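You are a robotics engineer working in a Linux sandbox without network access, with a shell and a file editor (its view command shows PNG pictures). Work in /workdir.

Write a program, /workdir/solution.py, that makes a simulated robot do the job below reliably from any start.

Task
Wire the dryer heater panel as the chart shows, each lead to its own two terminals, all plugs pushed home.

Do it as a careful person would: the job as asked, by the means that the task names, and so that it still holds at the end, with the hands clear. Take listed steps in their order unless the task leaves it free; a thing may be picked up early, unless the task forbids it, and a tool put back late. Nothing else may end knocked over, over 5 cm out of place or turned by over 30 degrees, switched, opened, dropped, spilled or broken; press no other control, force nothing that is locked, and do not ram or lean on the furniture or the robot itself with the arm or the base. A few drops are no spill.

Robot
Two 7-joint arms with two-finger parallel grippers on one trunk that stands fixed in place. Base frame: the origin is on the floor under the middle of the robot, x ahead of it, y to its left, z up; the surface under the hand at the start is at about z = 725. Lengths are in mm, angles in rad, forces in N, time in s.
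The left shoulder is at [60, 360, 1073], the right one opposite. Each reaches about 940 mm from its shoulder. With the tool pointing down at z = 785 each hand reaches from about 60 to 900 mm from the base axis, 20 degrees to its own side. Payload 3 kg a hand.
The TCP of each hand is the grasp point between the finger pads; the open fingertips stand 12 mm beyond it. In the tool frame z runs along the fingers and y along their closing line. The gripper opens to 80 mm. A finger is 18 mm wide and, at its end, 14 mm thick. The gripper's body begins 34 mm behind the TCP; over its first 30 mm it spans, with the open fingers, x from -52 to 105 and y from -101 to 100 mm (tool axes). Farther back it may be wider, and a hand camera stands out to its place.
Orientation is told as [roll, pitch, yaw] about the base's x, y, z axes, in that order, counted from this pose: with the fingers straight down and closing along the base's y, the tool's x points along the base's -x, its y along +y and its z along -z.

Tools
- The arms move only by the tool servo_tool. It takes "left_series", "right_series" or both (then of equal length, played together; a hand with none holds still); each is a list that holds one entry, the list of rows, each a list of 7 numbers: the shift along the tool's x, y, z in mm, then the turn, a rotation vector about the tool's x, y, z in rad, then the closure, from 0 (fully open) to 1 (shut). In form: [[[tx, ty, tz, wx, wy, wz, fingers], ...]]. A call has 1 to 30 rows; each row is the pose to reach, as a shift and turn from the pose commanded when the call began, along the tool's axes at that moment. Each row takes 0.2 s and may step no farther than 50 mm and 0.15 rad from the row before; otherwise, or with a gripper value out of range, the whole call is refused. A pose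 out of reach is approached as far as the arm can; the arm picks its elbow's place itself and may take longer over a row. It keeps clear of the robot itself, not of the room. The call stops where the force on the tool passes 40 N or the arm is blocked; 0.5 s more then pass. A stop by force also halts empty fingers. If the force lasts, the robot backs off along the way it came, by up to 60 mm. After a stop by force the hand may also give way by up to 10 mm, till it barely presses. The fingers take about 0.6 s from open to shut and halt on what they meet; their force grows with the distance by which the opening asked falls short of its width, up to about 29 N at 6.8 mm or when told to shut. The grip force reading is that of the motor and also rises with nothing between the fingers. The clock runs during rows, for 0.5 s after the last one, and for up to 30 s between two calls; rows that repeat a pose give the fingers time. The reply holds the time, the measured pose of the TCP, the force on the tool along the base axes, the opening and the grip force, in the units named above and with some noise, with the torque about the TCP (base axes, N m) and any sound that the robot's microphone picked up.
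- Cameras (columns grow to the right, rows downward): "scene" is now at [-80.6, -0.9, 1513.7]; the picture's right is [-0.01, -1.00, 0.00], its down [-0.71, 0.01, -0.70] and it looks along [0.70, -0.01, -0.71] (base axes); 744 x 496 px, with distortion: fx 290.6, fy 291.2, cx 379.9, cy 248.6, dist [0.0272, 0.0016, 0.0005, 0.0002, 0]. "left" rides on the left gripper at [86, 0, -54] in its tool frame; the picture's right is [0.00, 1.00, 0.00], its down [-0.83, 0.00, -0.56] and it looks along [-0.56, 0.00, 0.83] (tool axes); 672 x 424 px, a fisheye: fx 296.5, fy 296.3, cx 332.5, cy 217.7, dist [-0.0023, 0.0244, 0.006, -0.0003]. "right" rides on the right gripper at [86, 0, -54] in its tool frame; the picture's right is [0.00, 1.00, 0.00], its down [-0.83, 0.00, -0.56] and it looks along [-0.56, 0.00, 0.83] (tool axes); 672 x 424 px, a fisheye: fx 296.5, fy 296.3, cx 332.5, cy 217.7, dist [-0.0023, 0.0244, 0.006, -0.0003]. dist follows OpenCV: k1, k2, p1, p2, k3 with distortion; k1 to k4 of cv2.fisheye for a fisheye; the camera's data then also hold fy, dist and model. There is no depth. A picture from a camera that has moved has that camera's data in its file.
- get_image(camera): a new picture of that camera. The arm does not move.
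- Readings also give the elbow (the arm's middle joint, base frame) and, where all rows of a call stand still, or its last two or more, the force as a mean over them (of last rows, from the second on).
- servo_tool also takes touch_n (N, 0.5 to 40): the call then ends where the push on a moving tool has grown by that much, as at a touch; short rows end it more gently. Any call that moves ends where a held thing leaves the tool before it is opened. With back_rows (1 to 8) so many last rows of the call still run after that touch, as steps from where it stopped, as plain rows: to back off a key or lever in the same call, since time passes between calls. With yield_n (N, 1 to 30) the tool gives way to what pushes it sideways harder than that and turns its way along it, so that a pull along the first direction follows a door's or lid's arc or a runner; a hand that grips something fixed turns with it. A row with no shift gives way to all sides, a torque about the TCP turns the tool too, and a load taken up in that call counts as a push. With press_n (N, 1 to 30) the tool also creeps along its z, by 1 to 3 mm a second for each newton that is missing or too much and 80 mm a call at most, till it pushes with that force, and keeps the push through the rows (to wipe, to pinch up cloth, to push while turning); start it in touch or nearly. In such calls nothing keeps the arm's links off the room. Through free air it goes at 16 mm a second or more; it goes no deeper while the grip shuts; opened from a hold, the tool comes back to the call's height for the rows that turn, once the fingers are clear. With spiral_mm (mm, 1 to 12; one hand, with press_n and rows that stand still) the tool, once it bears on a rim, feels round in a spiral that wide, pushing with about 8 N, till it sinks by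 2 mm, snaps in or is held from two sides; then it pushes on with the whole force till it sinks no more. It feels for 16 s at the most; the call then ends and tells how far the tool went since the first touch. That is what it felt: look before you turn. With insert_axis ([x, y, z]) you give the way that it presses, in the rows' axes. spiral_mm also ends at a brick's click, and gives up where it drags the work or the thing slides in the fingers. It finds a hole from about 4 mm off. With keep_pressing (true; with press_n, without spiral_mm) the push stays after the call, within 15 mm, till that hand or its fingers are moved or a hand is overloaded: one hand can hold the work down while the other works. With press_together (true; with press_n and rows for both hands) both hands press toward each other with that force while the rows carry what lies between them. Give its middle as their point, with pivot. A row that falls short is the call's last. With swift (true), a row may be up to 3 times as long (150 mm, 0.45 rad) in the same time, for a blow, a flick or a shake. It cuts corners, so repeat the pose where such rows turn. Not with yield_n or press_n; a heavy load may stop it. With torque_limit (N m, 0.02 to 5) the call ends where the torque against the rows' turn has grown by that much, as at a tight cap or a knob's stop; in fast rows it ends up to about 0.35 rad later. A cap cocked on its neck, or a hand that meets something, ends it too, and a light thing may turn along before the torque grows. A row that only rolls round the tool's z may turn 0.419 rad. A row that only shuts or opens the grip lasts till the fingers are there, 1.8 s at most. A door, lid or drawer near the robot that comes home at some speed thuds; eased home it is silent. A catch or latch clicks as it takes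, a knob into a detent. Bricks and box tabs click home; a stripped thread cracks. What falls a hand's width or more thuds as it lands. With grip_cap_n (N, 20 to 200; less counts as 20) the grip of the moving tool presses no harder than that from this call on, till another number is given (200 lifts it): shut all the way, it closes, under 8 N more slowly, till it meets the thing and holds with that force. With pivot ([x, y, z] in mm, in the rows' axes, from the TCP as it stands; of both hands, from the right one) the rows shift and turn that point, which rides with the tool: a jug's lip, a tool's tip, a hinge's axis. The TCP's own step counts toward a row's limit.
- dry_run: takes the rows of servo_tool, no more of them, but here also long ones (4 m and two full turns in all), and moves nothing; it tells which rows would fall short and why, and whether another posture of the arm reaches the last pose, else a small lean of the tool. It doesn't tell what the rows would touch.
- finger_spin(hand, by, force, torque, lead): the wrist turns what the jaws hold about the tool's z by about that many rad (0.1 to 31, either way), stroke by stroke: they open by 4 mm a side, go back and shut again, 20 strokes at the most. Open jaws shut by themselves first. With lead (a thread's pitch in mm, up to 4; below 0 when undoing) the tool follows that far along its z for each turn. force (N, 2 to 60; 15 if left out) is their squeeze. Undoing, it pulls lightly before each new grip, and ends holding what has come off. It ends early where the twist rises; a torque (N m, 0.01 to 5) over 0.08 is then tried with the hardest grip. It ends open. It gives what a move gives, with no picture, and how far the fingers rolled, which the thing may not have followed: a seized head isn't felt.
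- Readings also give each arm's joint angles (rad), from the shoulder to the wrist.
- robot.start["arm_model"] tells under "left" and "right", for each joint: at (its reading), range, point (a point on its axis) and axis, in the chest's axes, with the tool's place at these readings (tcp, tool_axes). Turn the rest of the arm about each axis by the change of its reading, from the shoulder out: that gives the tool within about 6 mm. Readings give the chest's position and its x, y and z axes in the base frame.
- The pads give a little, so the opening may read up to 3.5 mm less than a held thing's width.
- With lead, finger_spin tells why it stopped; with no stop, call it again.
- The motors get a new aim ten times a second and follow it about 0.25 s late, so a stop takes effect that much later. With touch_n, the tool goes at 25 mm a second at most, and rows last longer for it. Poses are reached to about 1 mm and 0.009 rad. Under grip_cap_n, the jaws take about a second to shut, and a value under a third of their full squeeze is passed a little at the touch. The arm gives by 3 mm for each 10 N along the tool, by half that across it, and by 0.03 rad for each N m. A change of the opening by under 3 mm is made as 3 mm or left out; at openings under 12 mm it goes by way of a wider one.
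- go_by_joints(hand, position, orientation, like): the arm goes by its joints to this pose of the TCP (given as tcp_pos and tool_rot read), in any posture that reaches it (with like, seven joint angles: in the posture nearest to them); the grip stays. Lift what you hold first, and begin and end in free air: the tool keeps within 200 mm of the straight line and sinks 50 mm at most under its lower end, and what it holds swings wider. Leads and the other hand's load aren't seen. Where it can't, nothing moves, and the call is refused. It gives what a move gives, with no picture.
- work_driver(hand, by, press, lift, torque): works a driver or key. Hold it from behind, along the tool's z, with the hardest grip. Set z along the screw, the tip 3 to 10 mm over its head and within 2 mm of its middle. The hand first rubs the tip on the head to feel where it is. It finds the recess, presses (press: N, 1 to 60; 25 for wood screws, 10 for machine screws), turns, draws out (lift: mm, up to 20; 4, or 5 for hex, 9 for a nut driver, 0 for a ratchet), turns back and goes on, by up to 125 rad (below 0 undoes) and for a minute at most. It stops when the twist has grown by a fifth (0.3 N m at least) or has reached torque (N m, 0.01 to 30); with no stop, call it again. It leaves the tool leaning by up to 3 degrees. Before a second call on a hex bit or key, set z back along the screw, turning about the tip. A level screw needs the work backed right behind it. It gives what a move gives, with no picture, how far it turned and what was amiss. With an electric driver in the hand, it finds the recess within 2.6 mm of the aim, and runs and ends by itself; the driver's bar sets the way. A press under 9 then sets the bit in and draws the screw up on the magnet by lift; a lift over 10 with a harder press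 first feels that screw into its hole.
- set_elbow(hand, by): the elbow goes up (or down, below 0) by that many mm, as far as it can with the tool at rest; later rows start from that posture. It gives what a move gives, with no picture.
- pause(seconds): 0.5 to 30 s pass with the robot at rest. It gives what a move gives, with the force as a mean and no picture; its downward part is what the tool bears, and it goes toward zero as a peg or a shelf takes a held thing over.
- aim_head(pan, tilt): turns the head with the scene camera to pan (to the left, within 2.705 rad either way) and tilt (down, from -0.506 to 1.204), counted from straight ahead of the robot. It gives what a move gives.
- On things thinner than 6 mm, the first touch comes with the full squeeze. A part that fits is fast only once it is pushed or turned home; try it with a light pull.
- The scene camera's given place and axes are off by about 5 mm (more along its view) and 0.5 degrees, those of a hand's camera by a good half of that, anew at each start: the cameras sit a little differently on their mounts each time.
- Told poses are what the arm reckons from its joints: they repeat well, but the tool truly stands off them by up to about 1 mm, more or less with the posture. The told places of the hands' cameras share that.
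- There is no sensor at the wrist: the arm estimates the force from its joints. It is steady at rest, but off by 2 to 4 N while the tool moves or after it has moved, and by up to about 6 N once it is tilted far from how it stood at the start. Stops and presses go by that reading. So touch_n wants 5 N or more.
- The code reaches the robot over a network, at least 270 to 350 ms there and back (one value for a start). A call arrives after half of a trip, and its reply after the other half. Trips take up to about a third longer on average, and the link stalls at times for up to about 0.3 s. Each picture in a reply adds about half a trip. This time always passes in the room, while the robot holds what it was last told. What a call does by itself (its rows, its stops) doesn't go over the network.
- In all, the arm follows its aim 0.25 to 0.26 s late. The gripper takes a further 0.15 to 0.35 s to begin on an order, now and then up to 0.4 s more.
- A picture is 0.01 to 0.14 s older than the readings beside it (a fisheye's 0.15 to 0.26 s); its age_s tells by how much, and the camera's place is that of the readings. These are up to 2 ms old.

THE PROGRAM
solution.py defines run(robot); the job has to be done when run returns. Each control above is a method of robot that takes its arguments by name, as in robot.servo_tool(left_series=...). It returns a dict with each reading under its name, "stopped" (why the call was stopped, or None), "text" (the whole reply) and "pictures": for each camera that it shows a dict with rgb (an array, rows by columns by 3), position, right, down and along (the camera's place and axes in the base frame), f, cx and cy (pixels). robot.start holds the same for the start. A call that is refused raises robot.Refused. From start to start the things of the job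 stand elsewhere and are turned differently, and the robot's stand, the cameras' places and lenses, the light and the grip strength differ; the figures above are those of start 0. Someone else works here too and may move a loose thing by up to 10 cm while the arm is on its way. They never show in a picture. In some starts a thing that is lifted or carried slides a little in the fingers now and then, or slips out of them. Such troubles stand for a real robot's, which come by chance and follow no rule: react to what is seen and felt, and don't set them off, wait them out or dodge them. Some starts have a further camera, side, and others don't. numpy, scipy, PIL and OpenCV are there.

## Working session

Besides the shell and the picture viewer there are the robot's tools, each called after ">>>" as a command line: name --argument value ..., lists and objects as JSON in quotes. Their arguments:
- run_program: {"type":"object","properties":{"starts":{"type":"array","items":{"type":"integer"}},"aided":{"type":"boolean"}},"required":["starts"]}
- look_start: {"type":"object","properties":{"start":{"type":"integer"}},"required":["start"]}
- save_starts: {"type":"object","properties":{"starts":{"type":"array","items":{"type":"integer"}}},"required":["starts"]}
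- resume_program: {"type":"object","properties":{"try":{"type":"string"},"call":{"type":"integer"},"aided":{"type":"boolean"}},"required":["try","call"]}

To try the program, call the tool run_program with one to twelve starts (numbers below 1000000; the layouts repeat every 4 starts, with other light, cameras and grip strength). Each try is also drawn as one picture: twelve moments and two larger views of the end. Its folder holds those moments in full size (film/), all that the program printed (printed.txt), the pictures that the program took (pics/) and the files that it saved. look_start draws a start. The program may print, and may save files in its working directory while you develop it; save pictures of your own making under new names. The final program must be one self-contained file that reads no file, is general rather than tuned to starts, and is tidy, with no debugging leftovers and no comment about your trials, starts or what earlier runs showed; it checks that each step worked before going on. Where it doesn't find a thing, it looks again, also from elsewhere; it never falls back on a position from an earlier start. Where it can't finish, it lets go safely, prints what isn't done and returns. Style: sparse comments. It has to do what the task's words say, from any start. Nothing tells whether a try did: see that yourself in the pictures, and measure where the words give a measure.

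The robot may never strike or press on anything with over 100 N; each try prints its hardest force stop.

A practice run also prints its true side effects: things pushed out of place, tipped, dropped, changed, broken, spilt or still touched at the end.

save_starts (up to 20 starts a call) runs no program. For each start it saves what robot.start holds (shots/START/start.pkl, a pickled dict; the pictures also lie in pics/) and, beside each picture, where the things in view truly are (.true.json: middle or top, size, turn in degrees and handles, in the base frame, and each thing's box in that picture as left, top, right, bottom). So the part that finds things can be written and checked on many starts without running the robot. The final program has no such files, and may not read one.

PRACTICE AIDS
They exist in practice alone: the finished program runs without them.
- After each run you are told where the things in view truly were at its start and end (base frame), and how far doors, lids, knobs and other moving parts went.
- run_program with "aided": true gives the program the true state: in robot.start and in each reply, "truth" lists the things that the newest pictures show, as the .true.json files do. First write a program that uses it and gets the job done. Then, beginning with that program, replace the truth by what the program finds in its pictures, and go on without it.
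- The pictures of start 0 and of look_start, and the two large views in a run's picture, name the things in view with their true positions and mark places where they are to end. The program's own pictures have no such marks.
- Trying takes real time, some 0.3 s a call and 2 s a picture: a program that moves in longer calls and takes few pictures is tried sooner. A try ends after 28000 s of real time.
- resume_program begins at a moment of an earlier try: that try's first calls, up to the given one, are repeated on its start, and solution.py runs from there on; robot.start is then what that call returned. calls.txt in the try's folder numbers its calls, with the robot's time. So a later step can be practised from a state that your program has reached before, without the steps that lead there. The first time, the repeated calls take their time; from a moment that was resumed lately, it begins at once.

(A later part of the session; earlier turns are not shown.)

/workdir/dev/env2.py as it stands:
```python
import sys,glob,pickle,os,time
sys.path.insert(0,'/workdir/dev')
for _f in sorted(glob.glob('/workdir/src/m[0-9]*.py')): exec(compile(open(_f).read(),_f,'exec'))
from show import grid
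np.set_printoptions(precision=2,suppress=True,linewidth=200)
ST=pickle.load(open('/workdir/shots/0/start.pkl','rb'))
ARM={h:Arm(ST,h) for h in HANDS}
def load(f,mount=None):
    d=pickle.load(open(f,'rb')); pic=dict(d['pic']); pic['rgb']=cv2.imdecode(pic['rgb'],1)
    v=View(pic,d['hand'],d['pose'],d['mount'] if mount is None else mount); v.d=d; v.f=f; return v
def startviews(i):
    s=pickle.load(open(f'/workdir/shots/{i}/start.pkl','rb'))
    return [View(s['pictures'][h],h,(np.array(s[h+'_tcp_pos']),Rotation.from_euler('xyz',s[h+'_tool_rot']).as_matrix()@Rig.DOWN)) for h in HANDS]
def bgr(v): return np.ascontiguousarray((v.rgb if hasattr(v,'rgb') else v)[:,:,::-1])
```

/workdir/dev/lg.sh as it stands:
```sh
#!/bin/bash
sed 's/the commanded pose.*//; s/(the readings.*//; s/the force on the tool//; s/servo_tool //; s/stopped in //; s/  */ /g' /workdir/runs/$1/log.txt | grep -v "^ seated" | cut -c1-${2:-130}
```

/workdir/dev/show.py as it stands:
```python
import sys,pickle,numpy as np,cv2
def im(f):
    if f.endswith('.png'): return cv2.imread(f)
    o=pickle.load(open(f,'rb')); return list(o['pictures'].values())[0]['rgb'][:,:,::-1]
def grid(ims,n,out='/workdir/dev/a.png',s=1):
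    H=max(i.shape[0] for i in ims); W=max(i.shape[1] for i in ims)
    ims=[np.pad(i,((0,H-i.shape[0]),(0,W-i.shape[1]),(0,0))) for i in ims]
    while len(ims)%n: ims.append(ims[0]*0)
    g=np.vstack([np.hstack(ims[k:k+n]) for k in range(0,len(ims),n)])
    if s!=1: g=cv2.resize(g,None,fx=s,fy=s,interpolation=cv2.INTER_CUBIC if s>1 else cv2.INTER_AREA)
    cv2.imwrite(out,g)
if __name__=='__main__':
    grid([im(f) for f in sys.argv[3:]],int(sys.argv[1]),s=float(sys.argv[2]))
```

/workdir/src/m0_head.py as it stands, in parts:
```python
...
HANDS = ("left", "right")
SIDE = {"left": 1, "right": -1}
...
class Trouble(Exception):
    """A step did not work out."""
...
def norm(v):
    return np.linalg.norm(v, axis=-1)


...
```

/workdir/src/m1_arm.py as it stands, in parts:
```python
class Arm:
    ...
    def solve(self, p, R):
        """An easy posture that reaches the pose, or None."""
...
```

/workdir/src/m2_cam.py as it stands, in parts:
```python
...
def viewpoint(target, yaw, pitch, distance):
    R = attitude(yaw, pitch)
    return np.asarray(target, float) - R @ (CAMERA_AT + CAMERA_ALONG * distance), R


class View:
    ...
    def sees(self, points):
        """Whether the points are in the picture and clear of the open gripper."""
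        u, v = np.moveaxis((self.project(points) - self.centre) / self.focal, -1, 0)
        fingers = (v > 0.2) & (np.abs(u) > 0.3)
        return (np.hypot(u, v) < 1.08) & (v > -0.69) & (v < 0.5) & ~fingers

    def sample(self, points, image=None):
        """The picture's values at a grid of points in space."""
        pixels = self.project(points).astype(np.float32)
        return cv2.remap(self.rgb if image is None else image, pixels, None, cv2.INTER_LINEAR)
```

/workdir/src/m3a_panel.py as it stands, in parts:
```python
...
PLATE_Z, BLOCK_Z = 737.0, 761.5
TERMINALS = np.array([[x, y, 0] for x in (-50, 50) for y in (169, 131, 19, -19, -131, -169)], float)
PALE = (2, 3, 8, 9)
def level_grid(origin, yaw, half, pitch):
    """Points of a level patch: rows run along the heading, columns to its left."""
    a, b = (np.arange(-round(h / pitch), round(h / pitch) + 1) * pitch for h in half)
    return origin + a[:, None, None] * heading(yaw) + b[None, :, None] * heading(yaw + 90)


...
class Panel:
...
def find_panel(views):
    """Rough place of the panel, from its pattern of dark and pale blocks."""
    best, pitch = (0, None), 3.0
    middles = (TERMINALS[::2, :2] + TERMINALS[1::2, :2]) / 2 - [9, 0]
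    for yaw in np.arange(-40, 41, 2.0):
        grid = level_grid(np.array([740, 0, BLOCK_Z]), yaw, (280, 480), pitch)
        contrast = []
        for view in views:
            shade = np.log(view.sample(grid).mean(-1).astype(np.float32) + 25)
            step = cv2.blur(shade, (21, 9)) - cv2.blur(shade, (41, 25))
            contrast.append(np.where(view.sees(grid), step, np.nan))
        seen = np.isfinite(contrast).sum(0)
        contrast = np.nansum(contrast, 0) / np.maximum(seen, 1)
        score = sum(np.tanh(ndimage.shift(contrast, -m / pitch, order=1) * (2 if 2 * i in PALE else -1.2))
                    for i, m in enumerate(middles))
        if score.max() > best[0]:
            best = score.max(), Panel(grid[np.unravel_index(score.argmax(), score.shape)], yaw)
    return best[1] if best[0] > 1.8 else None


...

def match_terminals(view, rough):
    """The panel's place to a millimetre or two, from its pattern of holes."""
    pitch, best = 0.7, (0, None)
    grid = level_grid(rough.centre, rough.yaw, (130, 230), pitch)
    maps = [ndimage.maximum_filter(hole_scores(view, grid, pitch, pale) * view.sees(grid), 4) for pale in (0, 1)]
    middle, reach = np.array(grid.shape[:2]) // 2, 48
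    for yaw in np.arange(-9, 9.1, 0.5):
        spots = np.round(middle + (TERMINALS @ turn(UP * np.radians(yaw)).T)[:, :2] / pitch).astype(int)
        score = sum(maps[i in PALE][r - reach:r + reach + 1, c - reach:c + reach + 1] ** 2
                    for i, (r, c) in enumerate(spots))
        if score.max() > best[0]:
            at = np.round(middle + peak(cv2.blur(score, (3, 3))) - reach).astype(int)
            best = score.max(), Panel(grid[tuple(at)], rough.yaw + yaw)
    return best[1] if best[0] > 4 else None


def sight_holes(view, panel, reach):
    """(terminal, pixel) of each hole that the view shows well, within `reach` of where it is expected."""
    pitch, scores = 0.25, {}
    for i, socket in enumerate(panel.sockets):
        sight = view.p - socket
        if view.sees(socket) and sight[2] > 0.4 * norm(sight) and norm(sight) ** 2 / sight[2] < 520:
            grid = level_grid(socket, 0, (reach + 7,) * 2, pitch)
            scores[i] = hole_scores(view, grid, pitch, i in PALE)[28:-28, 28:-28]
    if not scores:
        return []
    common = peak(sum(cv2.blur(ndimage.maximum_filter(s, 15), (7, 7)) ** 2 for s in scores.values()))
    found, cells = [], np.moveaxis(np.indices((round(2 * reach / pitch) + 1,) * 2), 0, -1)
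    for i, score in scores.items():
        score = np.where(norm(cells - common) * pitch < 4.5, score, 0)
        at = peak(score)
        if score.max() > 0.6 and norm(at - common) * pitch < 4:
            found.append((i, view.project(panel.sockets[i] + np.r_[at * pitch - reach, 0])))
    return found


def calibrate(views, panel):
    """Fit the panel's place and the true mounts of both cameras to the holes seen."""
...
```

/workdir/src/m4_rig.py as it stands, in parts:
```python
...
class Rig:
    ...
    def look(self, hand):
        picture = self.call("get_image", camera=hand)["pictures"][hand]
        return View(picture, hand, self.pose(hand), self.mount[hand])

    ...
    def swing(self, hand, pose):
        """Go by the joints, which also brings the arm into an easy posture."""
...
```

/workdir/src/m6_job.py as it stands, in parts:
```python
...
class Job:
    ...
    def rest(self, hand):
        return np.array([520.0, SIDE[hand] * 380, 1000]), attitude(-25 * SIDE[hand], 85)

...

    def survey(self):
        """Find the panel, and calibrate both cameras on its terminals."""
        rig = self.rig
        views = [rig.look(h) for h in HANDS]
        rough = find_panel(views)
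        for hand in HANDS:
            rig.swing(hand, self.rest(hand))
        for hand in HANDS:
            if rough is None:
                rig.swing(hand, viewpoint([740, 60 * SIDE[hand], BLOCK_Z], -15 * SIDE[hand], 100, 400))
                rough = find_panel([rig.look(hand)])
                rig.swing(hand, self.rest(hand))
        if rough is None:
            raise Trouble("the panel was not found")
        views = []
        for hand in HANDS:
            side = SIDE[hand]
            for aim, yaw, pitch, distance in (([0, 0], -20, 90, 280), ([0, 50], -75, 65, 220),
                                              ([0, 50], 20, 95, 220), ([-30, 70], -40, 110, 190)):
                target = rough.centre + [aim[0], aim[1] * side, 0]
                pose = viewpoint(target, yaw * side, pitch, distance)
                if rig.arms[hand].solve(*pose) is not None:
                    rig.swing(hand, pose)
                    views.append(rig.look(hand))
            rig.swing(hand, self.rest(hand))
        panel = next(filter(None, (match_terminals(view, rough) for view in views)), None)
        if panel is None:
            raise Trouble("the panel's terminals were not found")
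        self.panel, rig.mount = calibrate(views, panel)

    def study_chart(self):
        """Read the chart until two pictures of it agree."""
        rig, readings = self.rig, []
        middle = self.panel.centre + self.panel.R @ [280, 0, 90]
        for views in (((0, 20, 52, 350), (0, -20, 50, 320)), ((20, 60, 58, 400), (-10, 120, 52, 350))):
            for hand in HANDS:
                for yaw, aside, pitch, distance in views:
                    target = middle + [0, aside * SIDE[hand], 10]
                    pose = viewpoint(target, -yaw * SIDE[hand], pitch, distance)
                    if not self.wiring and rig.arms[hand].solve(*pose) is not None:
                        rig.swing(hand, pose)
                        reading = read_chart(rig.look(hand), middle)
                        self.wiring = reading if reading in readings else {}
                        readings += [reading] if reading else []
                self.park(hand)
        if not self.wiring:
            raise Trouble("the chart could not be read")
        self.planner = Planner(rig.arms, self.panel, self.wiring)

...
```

>>> run_program --starts '[26,28,31,32,33,34,35,36,37,38]' --aided true

```text
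start 26: the program ran to its end; ended at 1468 s after 729 calls; force stops 0; side effects: none; picture: runs/037_start26/film.png
truly, at the start (base frame, mm): red lead middle [756.0, -323.0, 729.0]; red plug middle [631.0, -273.0, 730.0], turned 160.0 degrees; red plug middle [883.0, -367.0, 730.0], turned 164.0 degrees; orange lead middle [797.0, 425.0, 728.0]; orange plug middle [662.0, 429.0, 730.0], turned -175.0 degrees; orange plug middle [932.0, 421.0, 730.0], turned 171.0 degrees; yellow lead middle [703.0, 267.0, 728.0]; yellow plug middle [570.0, 246.0, 730.0], turned -165.0 degrees; yellow plug middle [836.0, 288.0, 730.0], turned -178.0 degrees; blue lead middle [772.0, 308.0, 728.0]; blue plug middle [638.0, 325.0, 730.0], turned -180.0 degrees; blue plug middle [906.0, 292.0, 730.0], turned 167.0 degrees; purple lead middle [679.0, -211.0, 728.0]; purple plug middle [548.0, -180.0, 730.0], turned 173.0 degrees; purple plug middle [811.0, -241.0, 730.0], turned 160.0 degrees; white lead middle [773.0, -304.0, 728.0]
truly, at the end (base frame, mm): red lead middle [703.0, 85.0, 797.0]; red plug middle [690.0, 161.0, 772.0], turned 40.0 degrees; red plug middle [689.0, 49.0, 773.0], turned 149.0 degrees; orange lead middle [747.0, -29.0, 826.0]; orange plug middle [689.0, 10.0, 773.0], turned -2.0 degrees; orange plug middle [790.0, -101.0, 773.0], turned -66.0 degrees; yellow lead middle [745.0, -107.0, 822.0]; yellow plug middle [689.0, -139.0, 772.0], turned 29.0 degrees; yellow plug middle [790.0, -139.0, 772.0], turned -82.0 degrees; blue lead middle [742.0, -35.0, 822.0]; blue plug middle [690.0, -101.0, 772.0], turned -48.0 degrees; blue plug middle [790.0, 10.0, 773.0], turned -101.0 degrees; purple lead middle [791.0, 97.0, 841.0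]; purple plug middle [790.0, 49.0, 772.0], turned 75.0 degrees; purple plug middle [790.0, 161.0, 772.0], turned 60.0 degrees; white lead middle [747.0, 175.0, 831.0]
All leads are plugged in as the chart shows.

start 28: the program ran to its end; ended at 1473 s after 735 calls; force stops 1, the hardest at 40 N; side effects: none; picture: runs/037_start28/film.png
truly, at the start (base frame, mm): red lead middle [766.0, -244.0, 728.0]; red plug middle [640.0, -283.0, 730.0], turned -173.0 degrees; red plug middle [882.0, -177.0, 730.0], turned -150.0 degrees; orange lead middle [742.0, 393.0, 728.0]; orange plug middle [609.0, 413.0, 730.0], turned 178.0 degrees; orange plug middle [875.0, 374.0, 730.0], turned 164.0 degrees; yellow lead middle [787.0, 302.0, 728.0]; yellow plug middle [652.0, 296.0, 730.0], turned -171.0 degrees; yellow plug middle [921.0, 309.0, 730.0], turned 176.0 degrees; blue lead middle [694.0, 272.0, 728.0]; blue plug middle [559.0, 267.0, 730.0], turned -170.0 degrees; blue plug middle [828.0, 278.0, 730.0], turned 177.0 degrees; purple lead middle [790.0, -241.0, 729.0]; purple plug middle [658.0, -212.0, 730.0], turned 160.0 degrees; purple plug middle [923.0, -261.0, 730.0], turned -174.0 degrees; white lead middle [792.0, -363.0, 728.0]
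truly, at the end (base frame, mm): red lead middle [702.0, 87.0, 790.0]; red plug middle [690.0, 160.0, 772.0], turned 44.0 degrees; red plug middle [690.0, 49.0, 772.0], turned 152.0 degrees; orange lead middle [756.0, -28.0, 825.0]; orange plug middle [690.0, 11.0, 772.0], turned 23.0 degrees; orange plug middle [790.0, -101.0, 773.0], turned -67.0 degrees; yellow lead middle [748.0, -108.0, 820.0]; yellow plug middle [690.0, -139.0, 772.0], turned 25.0 degrees; yellow plug middle [790.0, -140.0, 772.0], turned -88.0 degrees; blue lead middle [741.0, -40.0, 826.0]; blue plug middle [690.0, -101.0, 773.0], turned -47.0 degrees; blue plug middle [790.0, 10.0, 773.0], turned -95.0 degrees; purple lead middle [789.0, 99.0, 841.0]; purple plug middle [790.0, 49.0, 772.0], turned 85.0 degrees; purple plug middle [790.0, 161.0, 772.0], turned 65.0 degrees; white lead middle [748.0, 174.0, 830.0]
All leads are plugged in as the chart shows.

start 31: the program ran to its end; ended at 134 s after 72 calls; force stops 0; side effects: none; picture: runs/037_start31/film.png
truly, at the start (base frame, mm): red lead middle [679.0, -275.0, 728.0]; red plug middle [545.0, -266.0, 730.0], turned -177.0 degrees; red plug middle [814.0, -281.0, 730.0], turned 172.0 degrees; orange lead middle [766.0, 412.0, 728.0]; orange plug middle [635.0, 443.0, 730.0], turned 173.0 degrees; orange plug middle [898.0, 383.0, 730.0], turned 160.0 degrees; yellow lead middle [751.0, 272.0, 728.0]; yellow plug middle [620.0, 303.0, 730.0], turned 173.0 degrees; yellow plug middle [882.0, 241.0, 730.0], turned 159.0 degrees; blue lead middle [695.0, 376.0, 728.0]; blue plug middle [572.0, 431.0, 730.0], turned 164.0 degrees; blue plug middle [819.0, 323.0, 730.0], turned 151.0 degrees; purple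 lead middle [735.0, -226.0, 728.0]; purple plug middle [601.0, -219.0, 730.0], turned -176.0 degrees; purple plug middle [870.0, -232.0, 730.0], turned 170.0 degrees; white lead middle [707.0, -358.0, 728.0]
truly, at the end (base frame, mm): red lead middle [679.0, -275.0, 728.0]; red plug middle [545.0, -266.0, 730.0], turned -177.0 degrees; red plug middle [814.0, -281.0, 730.0], turned 172.0 degrees; orange lead middle [766.0, 412.0, 728.0]; orange plug middle [635.0, 443.0, 730.0], turned 173.0 degrees; orange plug middle [898.0, 383.0, 730.0], turned 160.0 degrees; yellow lead middle [751.0, 272.0, 728.0]; yellow plug middle [620.0, 303.0, 730.0], turned 173.0 degrees; yellow plug middle [882.0, 241.0, 730.0], turned 159.0 degrees; blue lead middle [695.0, 376.0, 728.0]; blue plug middle [572.0, 431.0, 730.0], turned 164.0 degrees; blue plug middle [819.0, 323.0, 730.0], turned 151.0 degrees; purple lead middle [735.0, -226.0, 728.0]; purple plug middle [601.0, -219.0, 730.0], turned -176.0 degrees; purple plug middle [870.0, -232.0, 730.0], turned 170.0 degrees; white lead middle [707.0, -358.0, 728.0]
Setback 22  survey the panel's terminals were not found
Setback 46  survey the panel's terminals were not found
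Setback 70  survey the panel's terminals were not found
Not done: no lead is wired.

start 32: the program ran to its end; ended at 1502 s after 786 calls; force stops 0; side effects: none; picture: runs/037_start32/film.png
truly, at the start (base frame, mm): red lead middle [766.0, -244.0, 728.0]; red plug middle [640.0, -283.0, 730.0], turned -173.0 degrees; red plug middle [882.0, -177.0, 730.0], turned -150.0 degrees; orange lead middle [742.0, 393.0, 728.0]; orange plug middle [609.0, 413.0, 730.0], turned 178.0 degrees; orange plug middle [875.0, 374.0, 730.0], turned 164.0 degrees; yellow lead middle [787.0, 302.0, 728.0]; yellow plug middle [652.0, 296.0, 730.0], turned -171.0 degrees; yellow plug middle [921.0, 309.0, 730.0], turned 176.0 degrees; blue lead middle [694.0, 272.0, 728.0]; blue plug middle [559.0, 267.0, 730.0], turned -170.0 degrees; blue plug middle [828.0, 278.0, 730.0], turned 177.0 degrees; purple lead middle [790.0, -241.0, 729.0]; purple plug middle [658.0, -212.0, 730.0], turned 160.0 degrees; purple plug middle [923.0, -261.0, 730.0], turned -174.0 degrees; white lead middle [792.0, -363.0, 728.0]
truly, at the end (base frame, mm): red lead middle [707.0, 87.0, 791.0]; red plug middle [690.0, 161.0, 772.0], turned 55.0 degrees; red plug middle [691.0, 49.0, 773.0], turned 151.0 degrees; orange lead middle [757.0, -29.0, 824.0]; orange plug middle [690.0, 11.0, 772.0], turned 2.0 degrees; orange plug middle [790.0, -101.0, 772.0], turned -65.0 degrees; yellow lead middle [746.0, -109.0, 825.0]; yellow plug middle [690.0, -139.0, 772.0], turned 0.0 degrees; yellow plug middle [790.0, -139.0, 772.0], turned -97.0 degrees; blue lead middle [742.0, -50.0, 824.0]; blue plug middle [690.0, -101.0, 772.0], turned -69.0 degrees; blue plug middle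 [790.0, 11.0, 772.0], turned -71.0 degrees; purple lead middle [790.0, 96.0, 841.0]; purple plug middle [790.0, 48.0, 773.0], turned 75.0 degrees; purple plug middle [790.0, 161.0, 772.0], turned 61.0 degrees; white lead middle [744.0, 174.0, 828.0]
All leads are plugged in as the chart shows.

start 33: the program ran to its end; ended at 1428 s after 716 calls; force stops 1, the hardest at 40 N; side effects: none; picture: runs/037_start33/film.png
truly, at the start (base frame, mm): red lead middle [771.0, -229.0, 729.0]; red plug middle [646.0, -280.0, 730.0], turned -166.0 degrees; red plug middle [895.0, -177.0, 730.0], turned -156.0 degrees; orange lead middle [770.0, 429.0, 728.0]; orange plug middle [636.0, 444.0, 730.0], turned -180.0 degrees; orange plug middle [904.0, 416.0, 730.0], turned 167.0 degrees; yellow lead middle [689.0, 289.0, 728.0]; yellow plug middle [554.0, 296.0, 730.0], turned -177.0 degrees; yellow plug middle [823.0, 283.0, 730.0], turned 170.0 degrees; blue lead middle [754.0, 327.0, 728.0]; blue plug middle [619.0, 333.0, 730.0], turned -175.0 degrees; blue plug middle [889.0, 323.0, 730.0], turned 172.0 degrees; purple lead middle [765.0, -235.0, 728.0]; purple plug middle [632.0, -218.0, 730.0], turned -171.0 degrees; purple plug middle [898.0, -251.0, 730.0], turned 172.0 degrees; white lead middle [678.0, -359.0, 728.0]
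truly, at the end (base frame, mm): red lead middle [703.0, 85.0, 794.0]; red plug middle [690.0, 161.0, 772.0], turned 33.0 degrees; red plug middle [690.0, 49.0, 773.0], turned 153.0 degrees; orange lead middle [747.0, -31.0, 827.0]; orange plug middle [689.0, 11.0, 772.0], turned 11.0 degrees; orange plug middle [790.0, -101.0, 772.0], turned -63.0 degrees; yellow lead middle [747.0, -107.0, 823.0]; yellow plug middle [690.0, -139.0, 772.0], turned 27.0 degrees; yellow plug middle [790.0, -139.0, 772.0], turned -88.0 degrees; blue lead middle [742.0, -41.0, 827.0]; blue plug middle [690.0, -101.0, 772.0], turned -41.0 degrees; blue plug middle [790.0, 11.0, 772.0], turned -103.0 degrees; purple lead middle [787.0, 100.0, 841.0]; purple plug middle [790.0, 49.0, 772.0], turned 79.0 degrees; purple plug middle [790.0, 161.0, 772.0], turned 62.0 degrees; white lead middle [745.0, 176.0, 831.0]
All leads are plugged in as the chart shows.

start 34: the program ran to its end; ended at 1408 s after 713 calls; force stops 0; side effects: none; picture: runs/037_start34/film.png
truly, at the start (base frame, mm): red lead middle [756.0, -323.0, 729.0]; red plug middle [631.0, -273.0, 730.0], turned 160.0 degrees; red plug middle [883.0, -367.0, 730.0], turned 164.0 degrees; orange lead middle [797.0, 425.0, 728.0]; orange plug middle [662.0, 429.0, 730.0], turned -175.0 degrees; orange plug middle [932.0, 421.0, 730.0], turned 171.0 degrees; yellow lead middle [703.0, 267.0, 728.0]; yellow plug middle [570.0, 246.0, 730.0], turned -165.0 degrees; yellow plug middle [836.0, 288.0, 730.0], turned -178.0 degrees; blue lead middle [772.0, 308.0, 728.0]; blue plug middle [638.0, 325.0, 730.0], turned -180.0 degrees; blue plug middle [906.0, 292.0, 730.0], turned 167.0 degrees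; purple lead middle [679.0, -211.0, 728.0]; purple plug middle [548.0, -180.0, 730.0], turned 173.0 degrees; purple plug middle [811.0, -241.0, 730.0], turned 160.0 degrees; white lead middle [773.0, -304.0, 728.0]
truly, at the end (base frame, mm): red lead middle [702.0, 87.0, 792.0]; red plug middle [690.0, 161.0, 772.0], turned 44.0 degrees; red plug middle [689.0, 49.0, 773.0], turned 150.0 degrees; orange lead middle [754.0, -30.0, 826.0]; orange plug middle [690.0, 11.0, 772.0], turned 21.0 degrees; orange plug middle [790.0, -101.0, 772.0], turned -73.0 degrees; yellow lead middle [746.0, -108.0, 820.0]; yellow plug middle [689.0, -140.0, 773.0], turned 24.0 degrees; yellow plug middle [790.0, -139.0, 772.0], turned -88.0 degrees; blue lead middle [741.0, -35.0, 825.0]; blue plug middle [690.0, -101.0, 772.0], turned -37.0 degrees; blue plug middle [790.0, 11.0, 772.0], turned -99.0 degrees; purple lead middle [787.0, 98.0, 841.0]; purple plug middle [790.0, 49.0, 772.0], turned 80.0 degrees; purple plug middle [790.0, 161.0, 772.0], turned 60.0 degrees; white lead middle [742.0, 177.0, 834.0]
All leads are plugged in as the chart shows.

start 35: the program ran to its end; ended at 1456 s after 741 calls; force stops 0; side effects: none; picture: runs/037_start35/film.png
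truly, at the start (base frame, mm): red lead middle [679.0, -275.0, 728.0]; red plug middle [545.0, -266.0, 730.0], turned -177.0 degrees; red plug middle [814.0, -281.0, 730.0], turned 172.0 degrees; orange lead middle [766.0, 412.0, 728.0]; orange plug middle [635.0, 443.0, 730.0], turned 173.0 degrees; orange plug middle [898.0, 383.0, 730.0], turned 160.0 degrees; yellow lead middle [751.0, 272.0, 728.0]; yellow plug middle [620.0, 303.0, 730.0], turned 173.0 degrees; yellow plug middle [882.0, 241.0, 730.0], turned 159.0 degrees; blue lead middle [695.0, 376.0, 728.0]; blue plug middle [572.0, 431.0, 730.0], turned 164.0 degrees; blue plug middle [819.0, 323.0, 730.0], turned 151.0 degrees; purple lead middle [735.0, -226.0, 728.0]; purple plug middle [601.0, -219.0, 730.0], turned -176.0 degrees; purple plug middle [870.0, -232.0, 730.0], turned 170.0 degrees; white lead middle [707.0, -358.0, 728.0]
truly, at the end (base frame, mm): red lead middle [706.0, 87.0, 792.0]; red plug middle [690.0, 161.0, 772.0], turned 60.0 degrees; red plug middle [689.0, 49.0, 772.0], turned 153.0 degrees; orange lead middle [751.0, -31.0, 827.0]; orange plug middle [690.0, 11.0, 772.0], turned 4.0 degrees; orange plug middle [790.0, -102.0, 773.0], turned -70.0 degrees; yellow lead middle [744.0, -111.0, 829.0]; yellow plug middle [690.0, -139.0, 772.0], turned 17.0 degrees; yellow plug middle [790.0, -139.0, 773.0], turned -93.0 degrees; blue lead middle [741.0, -50.0, 828.0]; blue plug middle [689.0, -101.0, 773.0], turned -67.0 degrees; blue plug middle [790.0, 11.0, 773.0], turned -72.0 degrees; purple lead middle [795.0, 96.0, 840.0]; purple plug middle [790.0, 48.0, 773.0], turned 74.0 degrees; purple plug middle [790.0, 161.0, 772.0], turned 78.0 degrees; white lead middle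 [745.0, 177.0, 833.0]
All leads are plugged in as the chart shows.

start 36: the program ran to its end; ended at 1534 s after 765 calls; force stops 0; side effects: none; picture: runs/037_start36/film.png
truly, at the start (base frame, mm): red lead middle [766.0, -244.0, 728.0]; red plug middle [640.0, -283.0, 730.0], turned -173.0 degrees; red plug middle [882.0, -177.0, 730.0], turned -150.0 degrees; orange lead middle [742.0, 393.0, 728.0]; orange plug middle [609.0, 413.0, 730.0], turned 178.0 degrees; orange plug middle [875.0, 374.0, 730.0], turned 164.0 degrees; yellow lead middle [787.0, 302.0, 728.0]; yellow plug middle [652.0, 296.0, 730.0], turned -171.0 degrees; yellow plug middle [921.0, 309.0, 730.0], turned 176.0 degrees; blue lead middle [694.0, 272.0, 728.0]; blue plug middle [559.0, 267.0, 730.0], turned -170.0 degrees; blue plug middle [828.0, 278.0, 730.0], turned 177.0 degrees; purple lead middle [790.0, -241.0, 729.0]; purple plug middle [658.0, -212.0, 730.0], turned 160.0 degrees; purple plug middle [923.0, -261.0, 730.0], turned -174.0 degrees; white lead middle [792.0, -363.0, 728.0]
truly, at the end (base frame, mm): red lead middle [701.0, 87.0, 791.0]; red plug middle [690.0, 161.0, 772.0], turned 36.0 degrees; red plug middle [689.0, 49.0, 773.0], turned 153.0 degrees; orange lead middle [751.0, -29.0, 825.0]; orange plug middle [690.0, 11.0, 772.0], turned 31.0 degrees; orange plug middle [790.0, -101.0, 772.0], turned -71.0 degrees; yellow lead middle [745.0, -109.0, 823.0]; yellow plug middle [690.0, -139.0, 772.0], turned 21.0 degrees; yellow plug middle [790.0, -139.0, 772.0], turned -90.0 degrees; blue lead middle [741.0, -35.0, 823.0]; blue plug middle [690.0, -101.0, 772.0], turned -40.0 degrees; blue plug middle [790.0, 11.0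, 772.0], turned -93.0 degrees; purple lead middle [793.0, 97.0, 841.0]; purple plug middle [790.0, 48.0, 772.0], turned 75.0 degrees; purple plug middle [790.0, 161.0, 772.0], turned 75.0 degrees; white lead middle [745.0, 174.0, 831.0]
All leads are plugged in as the chart shows.

start 37: the program ran to its end; ended at 1432 s after 703 calls; force stops 0; side effects: none; picture: runs/037_start37/film.png
truly, at the start (base frame, mm): red lead middle [771.0, -229.0, 729.0]; red plug middle [646.0, -280.0, 730.0], turned -166.0 degrees; red plug middle [895.0, -177.0, 730.0], turned -156.0 degrees; orange lead middle [770.0, 429.0, 728.0]; orange plug middle [636.0, 444.0, 730.0], turned -180.0 degrees; orange plug middle [904.0, 416.0, 730.0], turned 167.0 degrees; yellow lead middle [689.0, 289.0, 728.0]; yellow plug middle [554.0, 296.0, 730.0], turned -177.0 degrees; yellow plug middle [823.0, 283.0, 730.0], turned 170.0 degrees; blue lead middle [754.0, 327.0, 728.0]; blue plug middle [619.0, 333.0, 730.0], turned -175.0 degrees; blue plug middle [889.0, 323.0, 730.0], turned 172.0 degrees; purple lead middle [765.0, -235.0, 728.0]; purple plug middle [632.0, -218.0, 730.0], turned -171.0 degrees; purple plug middle [898.0, -251.0, 730.0], turned 172.0 degrees; white lead middle [678.0, -359.0, 728.0]
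truly, at the end (base frame, mm): red lead middle [705.0, 87.0, 792.0]; red plug middle [690.0, 160.0, 773.0], turned 56.0 degrees; red plug middle [690.0, 49.0, 773.0], turned 150.0 degrees; orange lead middle [747.0, -29.0, 825.0]; orange plug middle [689.0, 10.0, 773.0], turned 23.0 degrees; orange plug middle [790.0, -101.0, 773.0], turned -66.0 degrees; yellow lead middle [747.0, -109.0, 824.0]; yellow plug middle [689.0, -139.0, 772.0], turned 28.0 degrees; yellow plug middle [790.0, -140.0, 772.0], turned -92.0 degrees; blue lead middle [741.0, -35.0, 824.0]; blue plug middle [690.0, -101.0, 772.0], turned -32.0 degrees; blue plug middle [790.0, 10.0, 773.0], turned -101.0 degrees; purple lead middle [789.0, 98.0, 841.0]; purple plug middle [790.0, 48.0, 773.0], turned 75.0 degrees; purple plug middle [790.0, 160.0, 772.0], turned 64.0 degrees; white lead middle [744.0, 177.0, 833.0]
All leads are plugged in as the chart shows.

start 38: the program ran to its end; ended at 1413 s after 735 calls; force stops 0; side effects: none; picture: runs/037_start38/film.png
truly, at the start (base frame, mm): red lead middle [756.0, -323.0, 729.0]; red plug middle [631.0, -273.0, 730.0], turned 160.0 degrees; red plug middle [883.0, -367.0, 730.0], turned 164.0 degrees; orange lead middle [797.0, 425.0, 728.0]; orange plug middle [662.0, 429.0, 730.0], turned -175.0 degrees; orange plug middle [932.0, 421.0, 730.0], turned 171.0 degrees; yellow lead middle [703.0, 267.0, 728.0]; yellow plug middle [570.0, 246.0, 730.0], turned -165.0 degrees; yellow plug middle [836.0, 288.0, 730.0], turned -178.0 degrees; blue lead middle [772.0, 308.0, 728.0]; blue plug middle [638.0, 325.0, 730.0], turned -180.0 degrees; blue plug middle [906.0, 292.0, 730.0], turned 167.0 degrees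; purple lead middle [679.0, -211.0, 728.0]; purple plug middle [548.0, -180.0, 730.0], turned 173.0 degrees; purple plug middle [811.0, -241.0, 730.0], turned 160.0 degrees; white lead middle [773.0, -304.0, 728.0]
truly, at the end (base frame, mm): red lead middle [702.0, 85.0, 798.0]; red plug middle [690.0, 161.0, 772.0], turned 39.0 degrees; red plug middle [689.0, 49.0, 773.0], turned 150.0 degrees; orange lead middle [755.0, -31.0, 825.0]; orange plug middle [690.0, 11.0, 772.0], turned 5.0 degrees; orange plug middle [790.0, -101.0, 772.0], turned -64.0 degrees; yellow lead middle [740.0, -107.0, 823.0]; yellow plug middle [689.0, -140.0, 773.0], turned 33.0 degrees; yellow plug middle [790.0, -139.0, 772.0], turned -60.0 degrees; blue lead middle [741.0, -33.0, 822.0]; blue plug middle [690.0, -101.0, 772.0], turned -39.0 degrees; blue plug middle [790.0, 10.0, 772.0], turned -103.0 degrees; purple lead middle [789.0, 97.0, 841.0]; purple plug middle [790.0, 48.0, 773.0], turned 79.0 degrees; purple plug middle [790.0, 161.0, 772.0], turned 63.0 degrees; white lead middle [744.0, 176.0, 831.0]
All leads are plugged in as the chart shows.
```

```bash
cd /workdir; cat > /tmp/t.py <<'EOF'
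exec(open('/workdir/dev/env2.py').read())
fs=sorted(glob.glob('runs/037_start31/*survey*')); print([f[-22:-11] for f in fs])
vs=[load(f) for f in fs]
for k in (0,10,20):
    r=find_panel(vs[k:k+2]); print(r and (r.centre,r.yaw))
grid([bgr(v) for v in vs[:4]+vs[10:12]],3,s=.7)
EOF
python3 /tmp/t.py; grep -h -o "P[0-9]*[+-]" runs/037*/log.txt | sort | uniq -c | tr '\n' ' '; grep -h " in [0-9]" runs/037*/log.txt | sed 's/.*end [-0-9.]* //' | cut -d' ' -f1 | sort | uniq -c | tr '\n' ' ';  cat runs/037_start*/log.txt | grep pushed | awk '$2>2||$2<-3{printf "%s ",$2}'; grep -h "passed its limit" runs/037*/log.txt | cut -c1-100
```

```text
['/v0001_left', 'v0002_right', '/v0006_left', '/v0008_left', '/v0010_left', '/v0012_left', 'v0015_right', 'v0017_right', 'v0019_right', 'v0021_right', '/v0025_left', 'v0026_right', '/v0030_left', '/v0032_left', '/v0034_left', '/v0036_left', 'v0039_right', 'v0041_right', 'v0043_right', 'v0045_right', '/v0049_left', 'v0050_right', '/v0054_left', '/v0056_left', '/v0058_left', '/v0060_left', 'v0063_right', 'v0065_right', 'v0067_right', 'v0069_right']
(array([681.38,  30.48, 761.5 ]), np.float64(12.0))
(array([686.37,   7.  , 761.5 ]), np.float64(12.0))
(array([686.37,   7.  , 761.5 ]), np.float64(12.0))
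      6 P1+       1 P12+       1 P14+       1 P15+       2 P17+       1 P18+       1 P19+       1 P21+       2 P22+      33 P4+      48 P5+       8 P6+       2 P7+       1 P9+      99 2       5 3       4 4 2.4 -6.7 2.3 3.9 3.9 4.1 2.4 -3.5 -3.5    [41 servo_tool t=83.7] ['stopped in row 1 (right hand): the force on the tool passed its limit at
   [39 servo_tool t=79.2] ['stopped in row 1 (right hand): the force on the tool passed its limit at
```

View /workdir/dev/a.png

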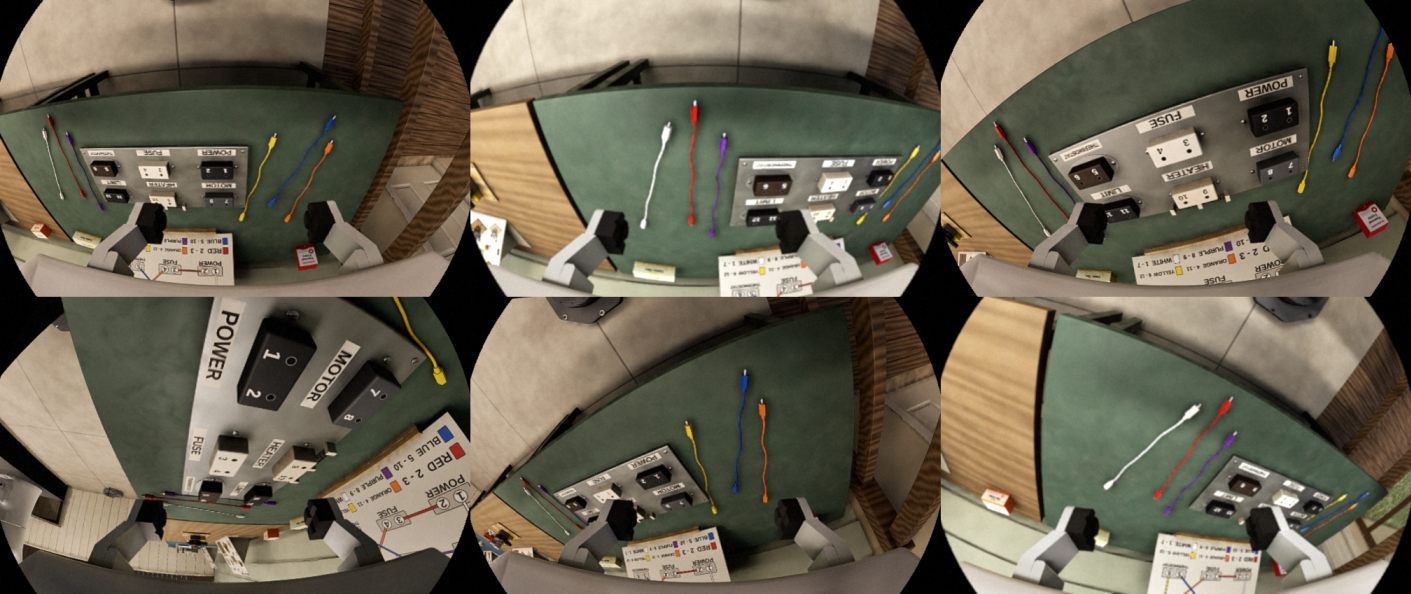

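```bash
cd /workdir; cat > /tmp/t.py <<'EOF'
exec(open('/workdir/dev/env2.py').read())
ims=[]
for run,ks in (('037_start31',(0,1,2)),('037_start32',(0,2,6)),('033_start20',(1,2,6))):
    fs=sorted(glob.glob('runs/%s/*survey*'%run))
    for k in ks:
        v=load(fs[k]); g=level_grid(np.array([740, 30, BLOCK_Z]), 0, (190, 330), 1.5)
        ims.append(bgr(v.sample(g)*v.sees(g)[...,None]))
grid(ims,3,s=1)
EOF
python3 /tmp/t.py
```

```text
(no output)
```

View /workdir/dev/a.png

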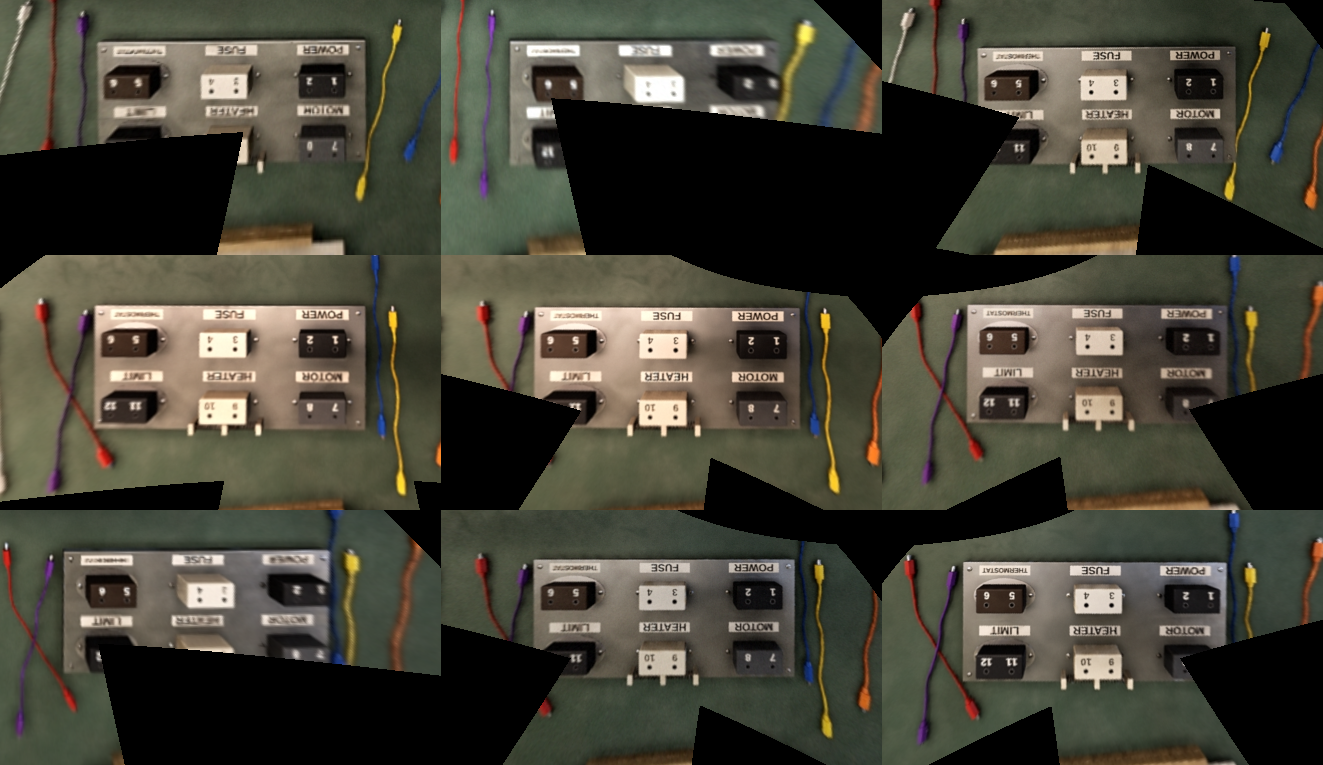

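```bash
cd /workdir; cat > dev/t18.py <<'EOF'
exec(open('/workdir/dev/env2.py').read())
from multiprocessing import Pool
def old(views,yaw,grid,pitch):
    middles = (TERMINALS[::2, :2] + TERMINALS[1::2, :2]) / 2 - [9, 0]
    contrast = []
    for view in views:
        shade = np.log(view.sample(grid).mean(-1).astype(np.float32) + 25)
        step = cv2.blur(shade, (21, 9)) - cv2.blur(shade, (41, 25))
        contrast.append(np.where(view.sees(grid), step, np.nan))
    seen = np.isfinite(contrast).sum(0)
    contrast = np.nansum(contrast, 0) / np.maximum(seen, 1)
    return sum(np.tanh(ndimage.shift(contrast, -m / pitch, order=1) * (2 if 2 * i in PALE else -1.2)) for i, m in enumerate(middles))
def new(views,yaw,grid,pitch):
    local=level_grid(np.zeros(3),0,(114,222),pitch); pattern=np.zeros(local.shape[:2],np.float32)
    for i in range(0,12,2):
        x,y=np.moveaxis(np.abs(local-(TERMINALS[i]+TERMINALS[i+1])/2+[9,0,0])[...,:2],-1,0)
        pattern+=((x<19)&(y<36))*(1.5 if i in PALE else -1)
    score=0
    for view in views:
        shade=np.log(view.sample(grid).mean(-1).astype(np.float32)+25)
        seen=np.float32(view.sees(grid))
        step=np.tanh(2*(shade-cv2.blur(shade*seen,(45,45))/(cv2.blur(seen,(45,45))+1e-3)))*seen
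        score=score+cv2.matchTemplate(np.pad(step,[(s//2,)*2 for s in pattern.shape]),pattern,cv2.TM_CCOEFF_NORMED)
    return score/len(views)
def test(views):
    out=[]
    for f in (old,new):
        right=wrong=-9
        for yaw in np.arange(-40,41,2.):
            g=level_grid(np.array([740,0,BLOCK_Z]),yaw,(280,480),3.); s=f(views,yaw,g,3.)
            ok=(norm(g[...,:2]-[740,30])<28)&(abs(yaw)<9)
            right=max(right,s[ok].max(initial=-9)); wrong=max(wrong,s[~ok].max())
        out+=[right,right/wrong]
    return out
def job(a):
    if isinstance(a,int): return test(startviews(a))
    return test([load(f) for f in a])
if __name__=='__main__':
    cv2.setNumThreads(1)
    runs=[sorted(glob.glob(r+'/*survey*')) for r in sorted(glob.glob('runs/03[137]*'))]
    with Pool(os.cpu_count()) as P:
        for name,items in (('start',list(range(20))+[r[:2] for r in runs]),('close',[[r[2],r[6]] for r in runs]),('one',[[r[2]] for r in runs])):
            o=np.array(P.map(job,items)); print(name,len(o),'min',o.min(0),'p10',np.percentile(o,10,0),'med',np.median(o,0))
EOF
nproc; time python3 dev/t18.py
```

```text
2
start 42 min [1.92 0.95 0.27 0.5 ] p10 [2.25 1.09 0.32 0.63] med [2.51 1.2  0.36 0.72]
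close 22 min [2.25 1.21 0.37 0.76] p10 [2.3  1.26 0.38 0.83] med [2.45 1.36 0.4  0.99]
one 22 min [1.99 1.06 0.37 0.39] p10 [2.03 1.12 0.37 0.43] med [2.18 1.25 0.39 0.58]
real	1m44.272s
user	2m46.571s
sys	0m17.790s
```

```bash
cd /workdir; cat > /tmp/t.py <<'EOF'
exec(open('/workdir/dev/env2.py').read())
src=open('src/m3a_panel.py').read(); a=src.index('def match_terminals'); b=src.index('def sight_holes')
exec(src[a:b].replace('return best[1] if best[0] > 4 else None','return best'))
R=Panel([746,22,761.5],2); W=Panel([690,80,761.5],10)
rows=[]
for r in sorted(glob.glob('runs/03[37]*')):
    fs=sorted(glob.glob(r+'/*survey*')); row=[]
    for k,p in ((0,R),(1,R),(2,R),(6,R),(4,R),(2,W),(6,W)):
        s,q=match_terminals(load(fs[k]),p); row.append(s*(1 if norm(q.centre[:2]-[740,30])<10 else -1))
    rows.append(row)
print(np.array(rows).round(1).T)
EOF
python3 /tmp/t.py
```

```text
[[ 2.6  4.1  3.6  2.6  5.3  3.9  4.7  4.4  2.5  3.9  2.4  6.1  5.2  5.3  3.3  7.   3.   4.7]
 [-1.9  4.2  2.2  3.4  4.   5.1  7.   3.9  3.4  5.1  2.2  3.9  5.4  5.9  5.9  4.4  4.4  5.8]
 [ 5.2  6.1  7.1  6.   6.8  6.6  6.   6.3  6.4  6.4  3.7  6.3  4.9  6.1  5.2  7.2  6.6  6.8]
 [ 8.   8.1  4.2  6.7  6.7  4.5  8.   7.3  6.9  5.   6.   5.7  4.   8.1  6.5  7.6  7.   8.1]
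 [ 6.   7.7  6.1  6.5  8.1  8.4  6.2  6.4  6.8  8.1  2.7  8.5  6.1  6.9  5.8  8.   5.8  8.1]
 [-1.2 -1.2 -1.4 -1.2 -1.2 -1.2 -1.4 -1.1 -1.2 -1.1 -1.4 -1.1 -1.3 -1.4 -1.4 -1.3 -1.3 -1.2]
 [-1.4 -1.3 -1.3 -1.4 -1.4 -1.4 -1.7 -1.4 -1.4 -1.3 -1.3 -1.4 -1.5 -1.3 -1.5 -1.4 -1.4 -1.5]]
```

```bash
cd /workdir; python3 - <<'EOF'
def sub(f,a,b):
    s=open(f).read(); assert s.count(a)==1,(f,a,s.count(a)); open(f,'w').write(s.replace(a,b))
sub('src/m3a_panel.py','if best[0] > 4 else None','if best[0] > 3.2 else None')
sub('src/m3a_panel.py','return best[1] if best[0] > 1.8 else None','return best[1]')
f='src/m6_job.py'
s=open(f).read()
a=s.index('    def survey(self'); b=s.index('    def study_chart(self')
s=s[:a]+'''    def spot_panel(self):
        """Look over the table, from more places if need be, till the panel's pattern of holes is found."""
        rig = self.rig
        for ahead, aside, yaw, pitch, distance in ((760, 20, -15, 100, 310), (760, 120, -5, 105, 400),
                                                   (680, 60, -30, 100, 330), (820, 160, 0, 95, 340)):
            views = []
            for hand in HANDS:
                pose = viewpoint([ahead, aside * SIDE[hand], BLOCK_Z], yaw * SIDE[hand], pitch, distance)
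                if rig.arms[hand].solve(*pose) is not None:
                    rig.swing(hand, pose)
                    views.append(rig.look(hand))
                    rig.swing(hand, self.rest(hand))
            for some in (views, views[:1], views[1:]):
                rough = some and find_panel(some)
                panel = rough and next(filter(None, (match_terminals(view, rough) for view in views)), None)
                if panel:
                    return panel
        raise Trouble("the panel was not found")

    def survey(self):
        """Find the panel, and calibrate both cameras on its terminals."""
        rig, views = self.rig, []
        for hand in HANDS:
            rig.swing(hand, self.rest(hand))
        panel = self.spot_panel()
        for hand in HANDS:
            side = SIDE[hand]
            for aim, yaw, pitch, distance in (([0, 0], -20, 90, 280), ([0, 50], -75, 65, 220),
                                              ([0, 50], 20, 95, 220), ([-30, 70], -40, 110, 190)):
                pose = viewpoint(panel.centre + [aim[0], aim[1] * side, 0], yaw * side, pitch, distance)
                if rig.arms[hand].solve(*pose) is not None:
                    rig.swing(hand, pose)
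                    views.append(rig.look(hand))
            rig.swing(hand, self.rest(hand))
        self.panel, rig.mount = calibrate(views, panel)

'''+s[b:]
open(f,'w').write(s)
EOF
cat > /tmp/t.py <<'EOF'
exec(open('/workdir/dev/env2.py').read())
for h in HANDS:
  for ahead, aside, yaw, pitch, distance in ((760, 20, -15, 100, 310), (760, 120, -5, 105, 400),(680, 60, -30, 100, 330), (820, 160, 0, 95, 340)):
    p=viewpoint([ahead, aside * SIDE[h], BLOCK_Z], yaw * SIDE[h], pitch, distance); print(h,p[0],ARM[h].solve(*p))
EOF
python3 /tmp/t.py; for s in 26 28 32 33 34 35 36 37 38; do dev/lg.sh 037_start$s 150 | grep -v '^ \[' | grep -B1 -E "P(9|[0-9][0-9])\+" | grep -v '^--' | sed 's/^/'$s'/'; done
```

```text
left [710.92  33.15 976.57] [ 0.31  0.82  0.25  1.06 -0.14  1.44  0.26]
left [ 699.05  125.33 1065.27] [ 0.19  0.65  0.22  1.12 -0.06  1.64  0.3 ]
left [628.95  89.47 994.84] [ 0.22  0.43  0.27  1.66 -0.13  1.24  0.  ]
left [736.09 160.   997.56] [ 0.14  0.62  0.19  1.36 -0.09  1.26  0.33]
right [710.92 -33.15 976.57] [ 0.31  0.82  0.25  1.06 -0.14  1.44  0.26]
right [ 699.05 -125.33 1065.27] [ 0.19  0.65  0.22  1.12 -0.06  1.64  0.3 ]
right [628.95 -89.47 994.84] [ 0.22  0.43  0.27  1.66 -0.13  1.24  0.  ]
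right [ 736.09 -160.    997.56] [ 0.14  0.62  0.19  1.36 -0.09  1.26  0.33]
26 hover left ahead -1.0 left 0.3 down 2.4 tilt 0 gap 10.9
26 in 130 T8 left -90.0 shift [-0.1 -0.7 0.2] end -10.8 2 -1.2/-4.0 P12+
26 hover right ahead -1.0 left 0.3 down 3.6 tilt 0 gap 11.1
26 in 689 T12 right 90.0 shift [-0.4 0.6 0. ] end -11.6 2 0.5/-2.6 P17+
28 hover left ahead 106.2 left -63.2 down -78.7 tilt 3 gap 10.8
28 in 356 T7 left -90.0 shift [ 0.1 -0.5 0.5] end -10.0 2 -0.9/-4.0 P22+
32 hover right ahead 0.5 left 0.1 down -0.1 tilt 2 gap 10.9
32 in 239 T10 right 80.0 shift [-0.3 -0.1 0.2] end -12.6 2 -0.2/-4.9 P21+
32 hover left ahead -2.1 left 0.4 down -2.4 tilt 2 gap 10.9
32 in 370 T7 left -90.0 shift [-0.4 -0.6 0. ] end -13.4 2 -3.1/-7.1 P18+
32 hover left ahead -1.4 left -0.0 down -0.2 tilt 0 gap 11.2
32 in 767 T6 left 30.0 shift [0.3 0.7 0.7] end -12.1 2 -1.3/-5.9 P22+
34 hover right ahead 3.2 left 0.1 down 4.6 tilt 0 gap 11.0
34 in 563 T11 right 110.0 shift [ 0. -1. -0.] end -8.3 2 2.7/-0.5 P9+
36 hover right ahead -0.8 left -0.1 down 4.3 tilt 1 gap 11.2
36 in 237 T10 right 80.0 shift [ 0.1 -0.4 0.7] end -8.6 2 1.8/-2.4 P14+
36 hover left ahead -2.4 left -0.1 down 1.6 tilt 2 gap 11.2
36 in 366 T7 left -90.0 shift [-0.3 0.1 -0.4] end -12.5 2 -1.0/-4.2 P17+
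36 hover left ahead -0.0 left 0.4 down 3.3 tilt 0 gap 11.2
36 in 746 T6 left 30.0 shift [0.1 0.2 0.2] end -8.8 2 0.2/-2.7 P15+
38 hover right ahead -1.6 left 0.2 down 1.2 tilt 1 gap 11.0
38 in 682 T12 right 90.0 shift [ 0.2 -1.6 0.2] end -11.2 2 -0.0/-4.2 P19+
```

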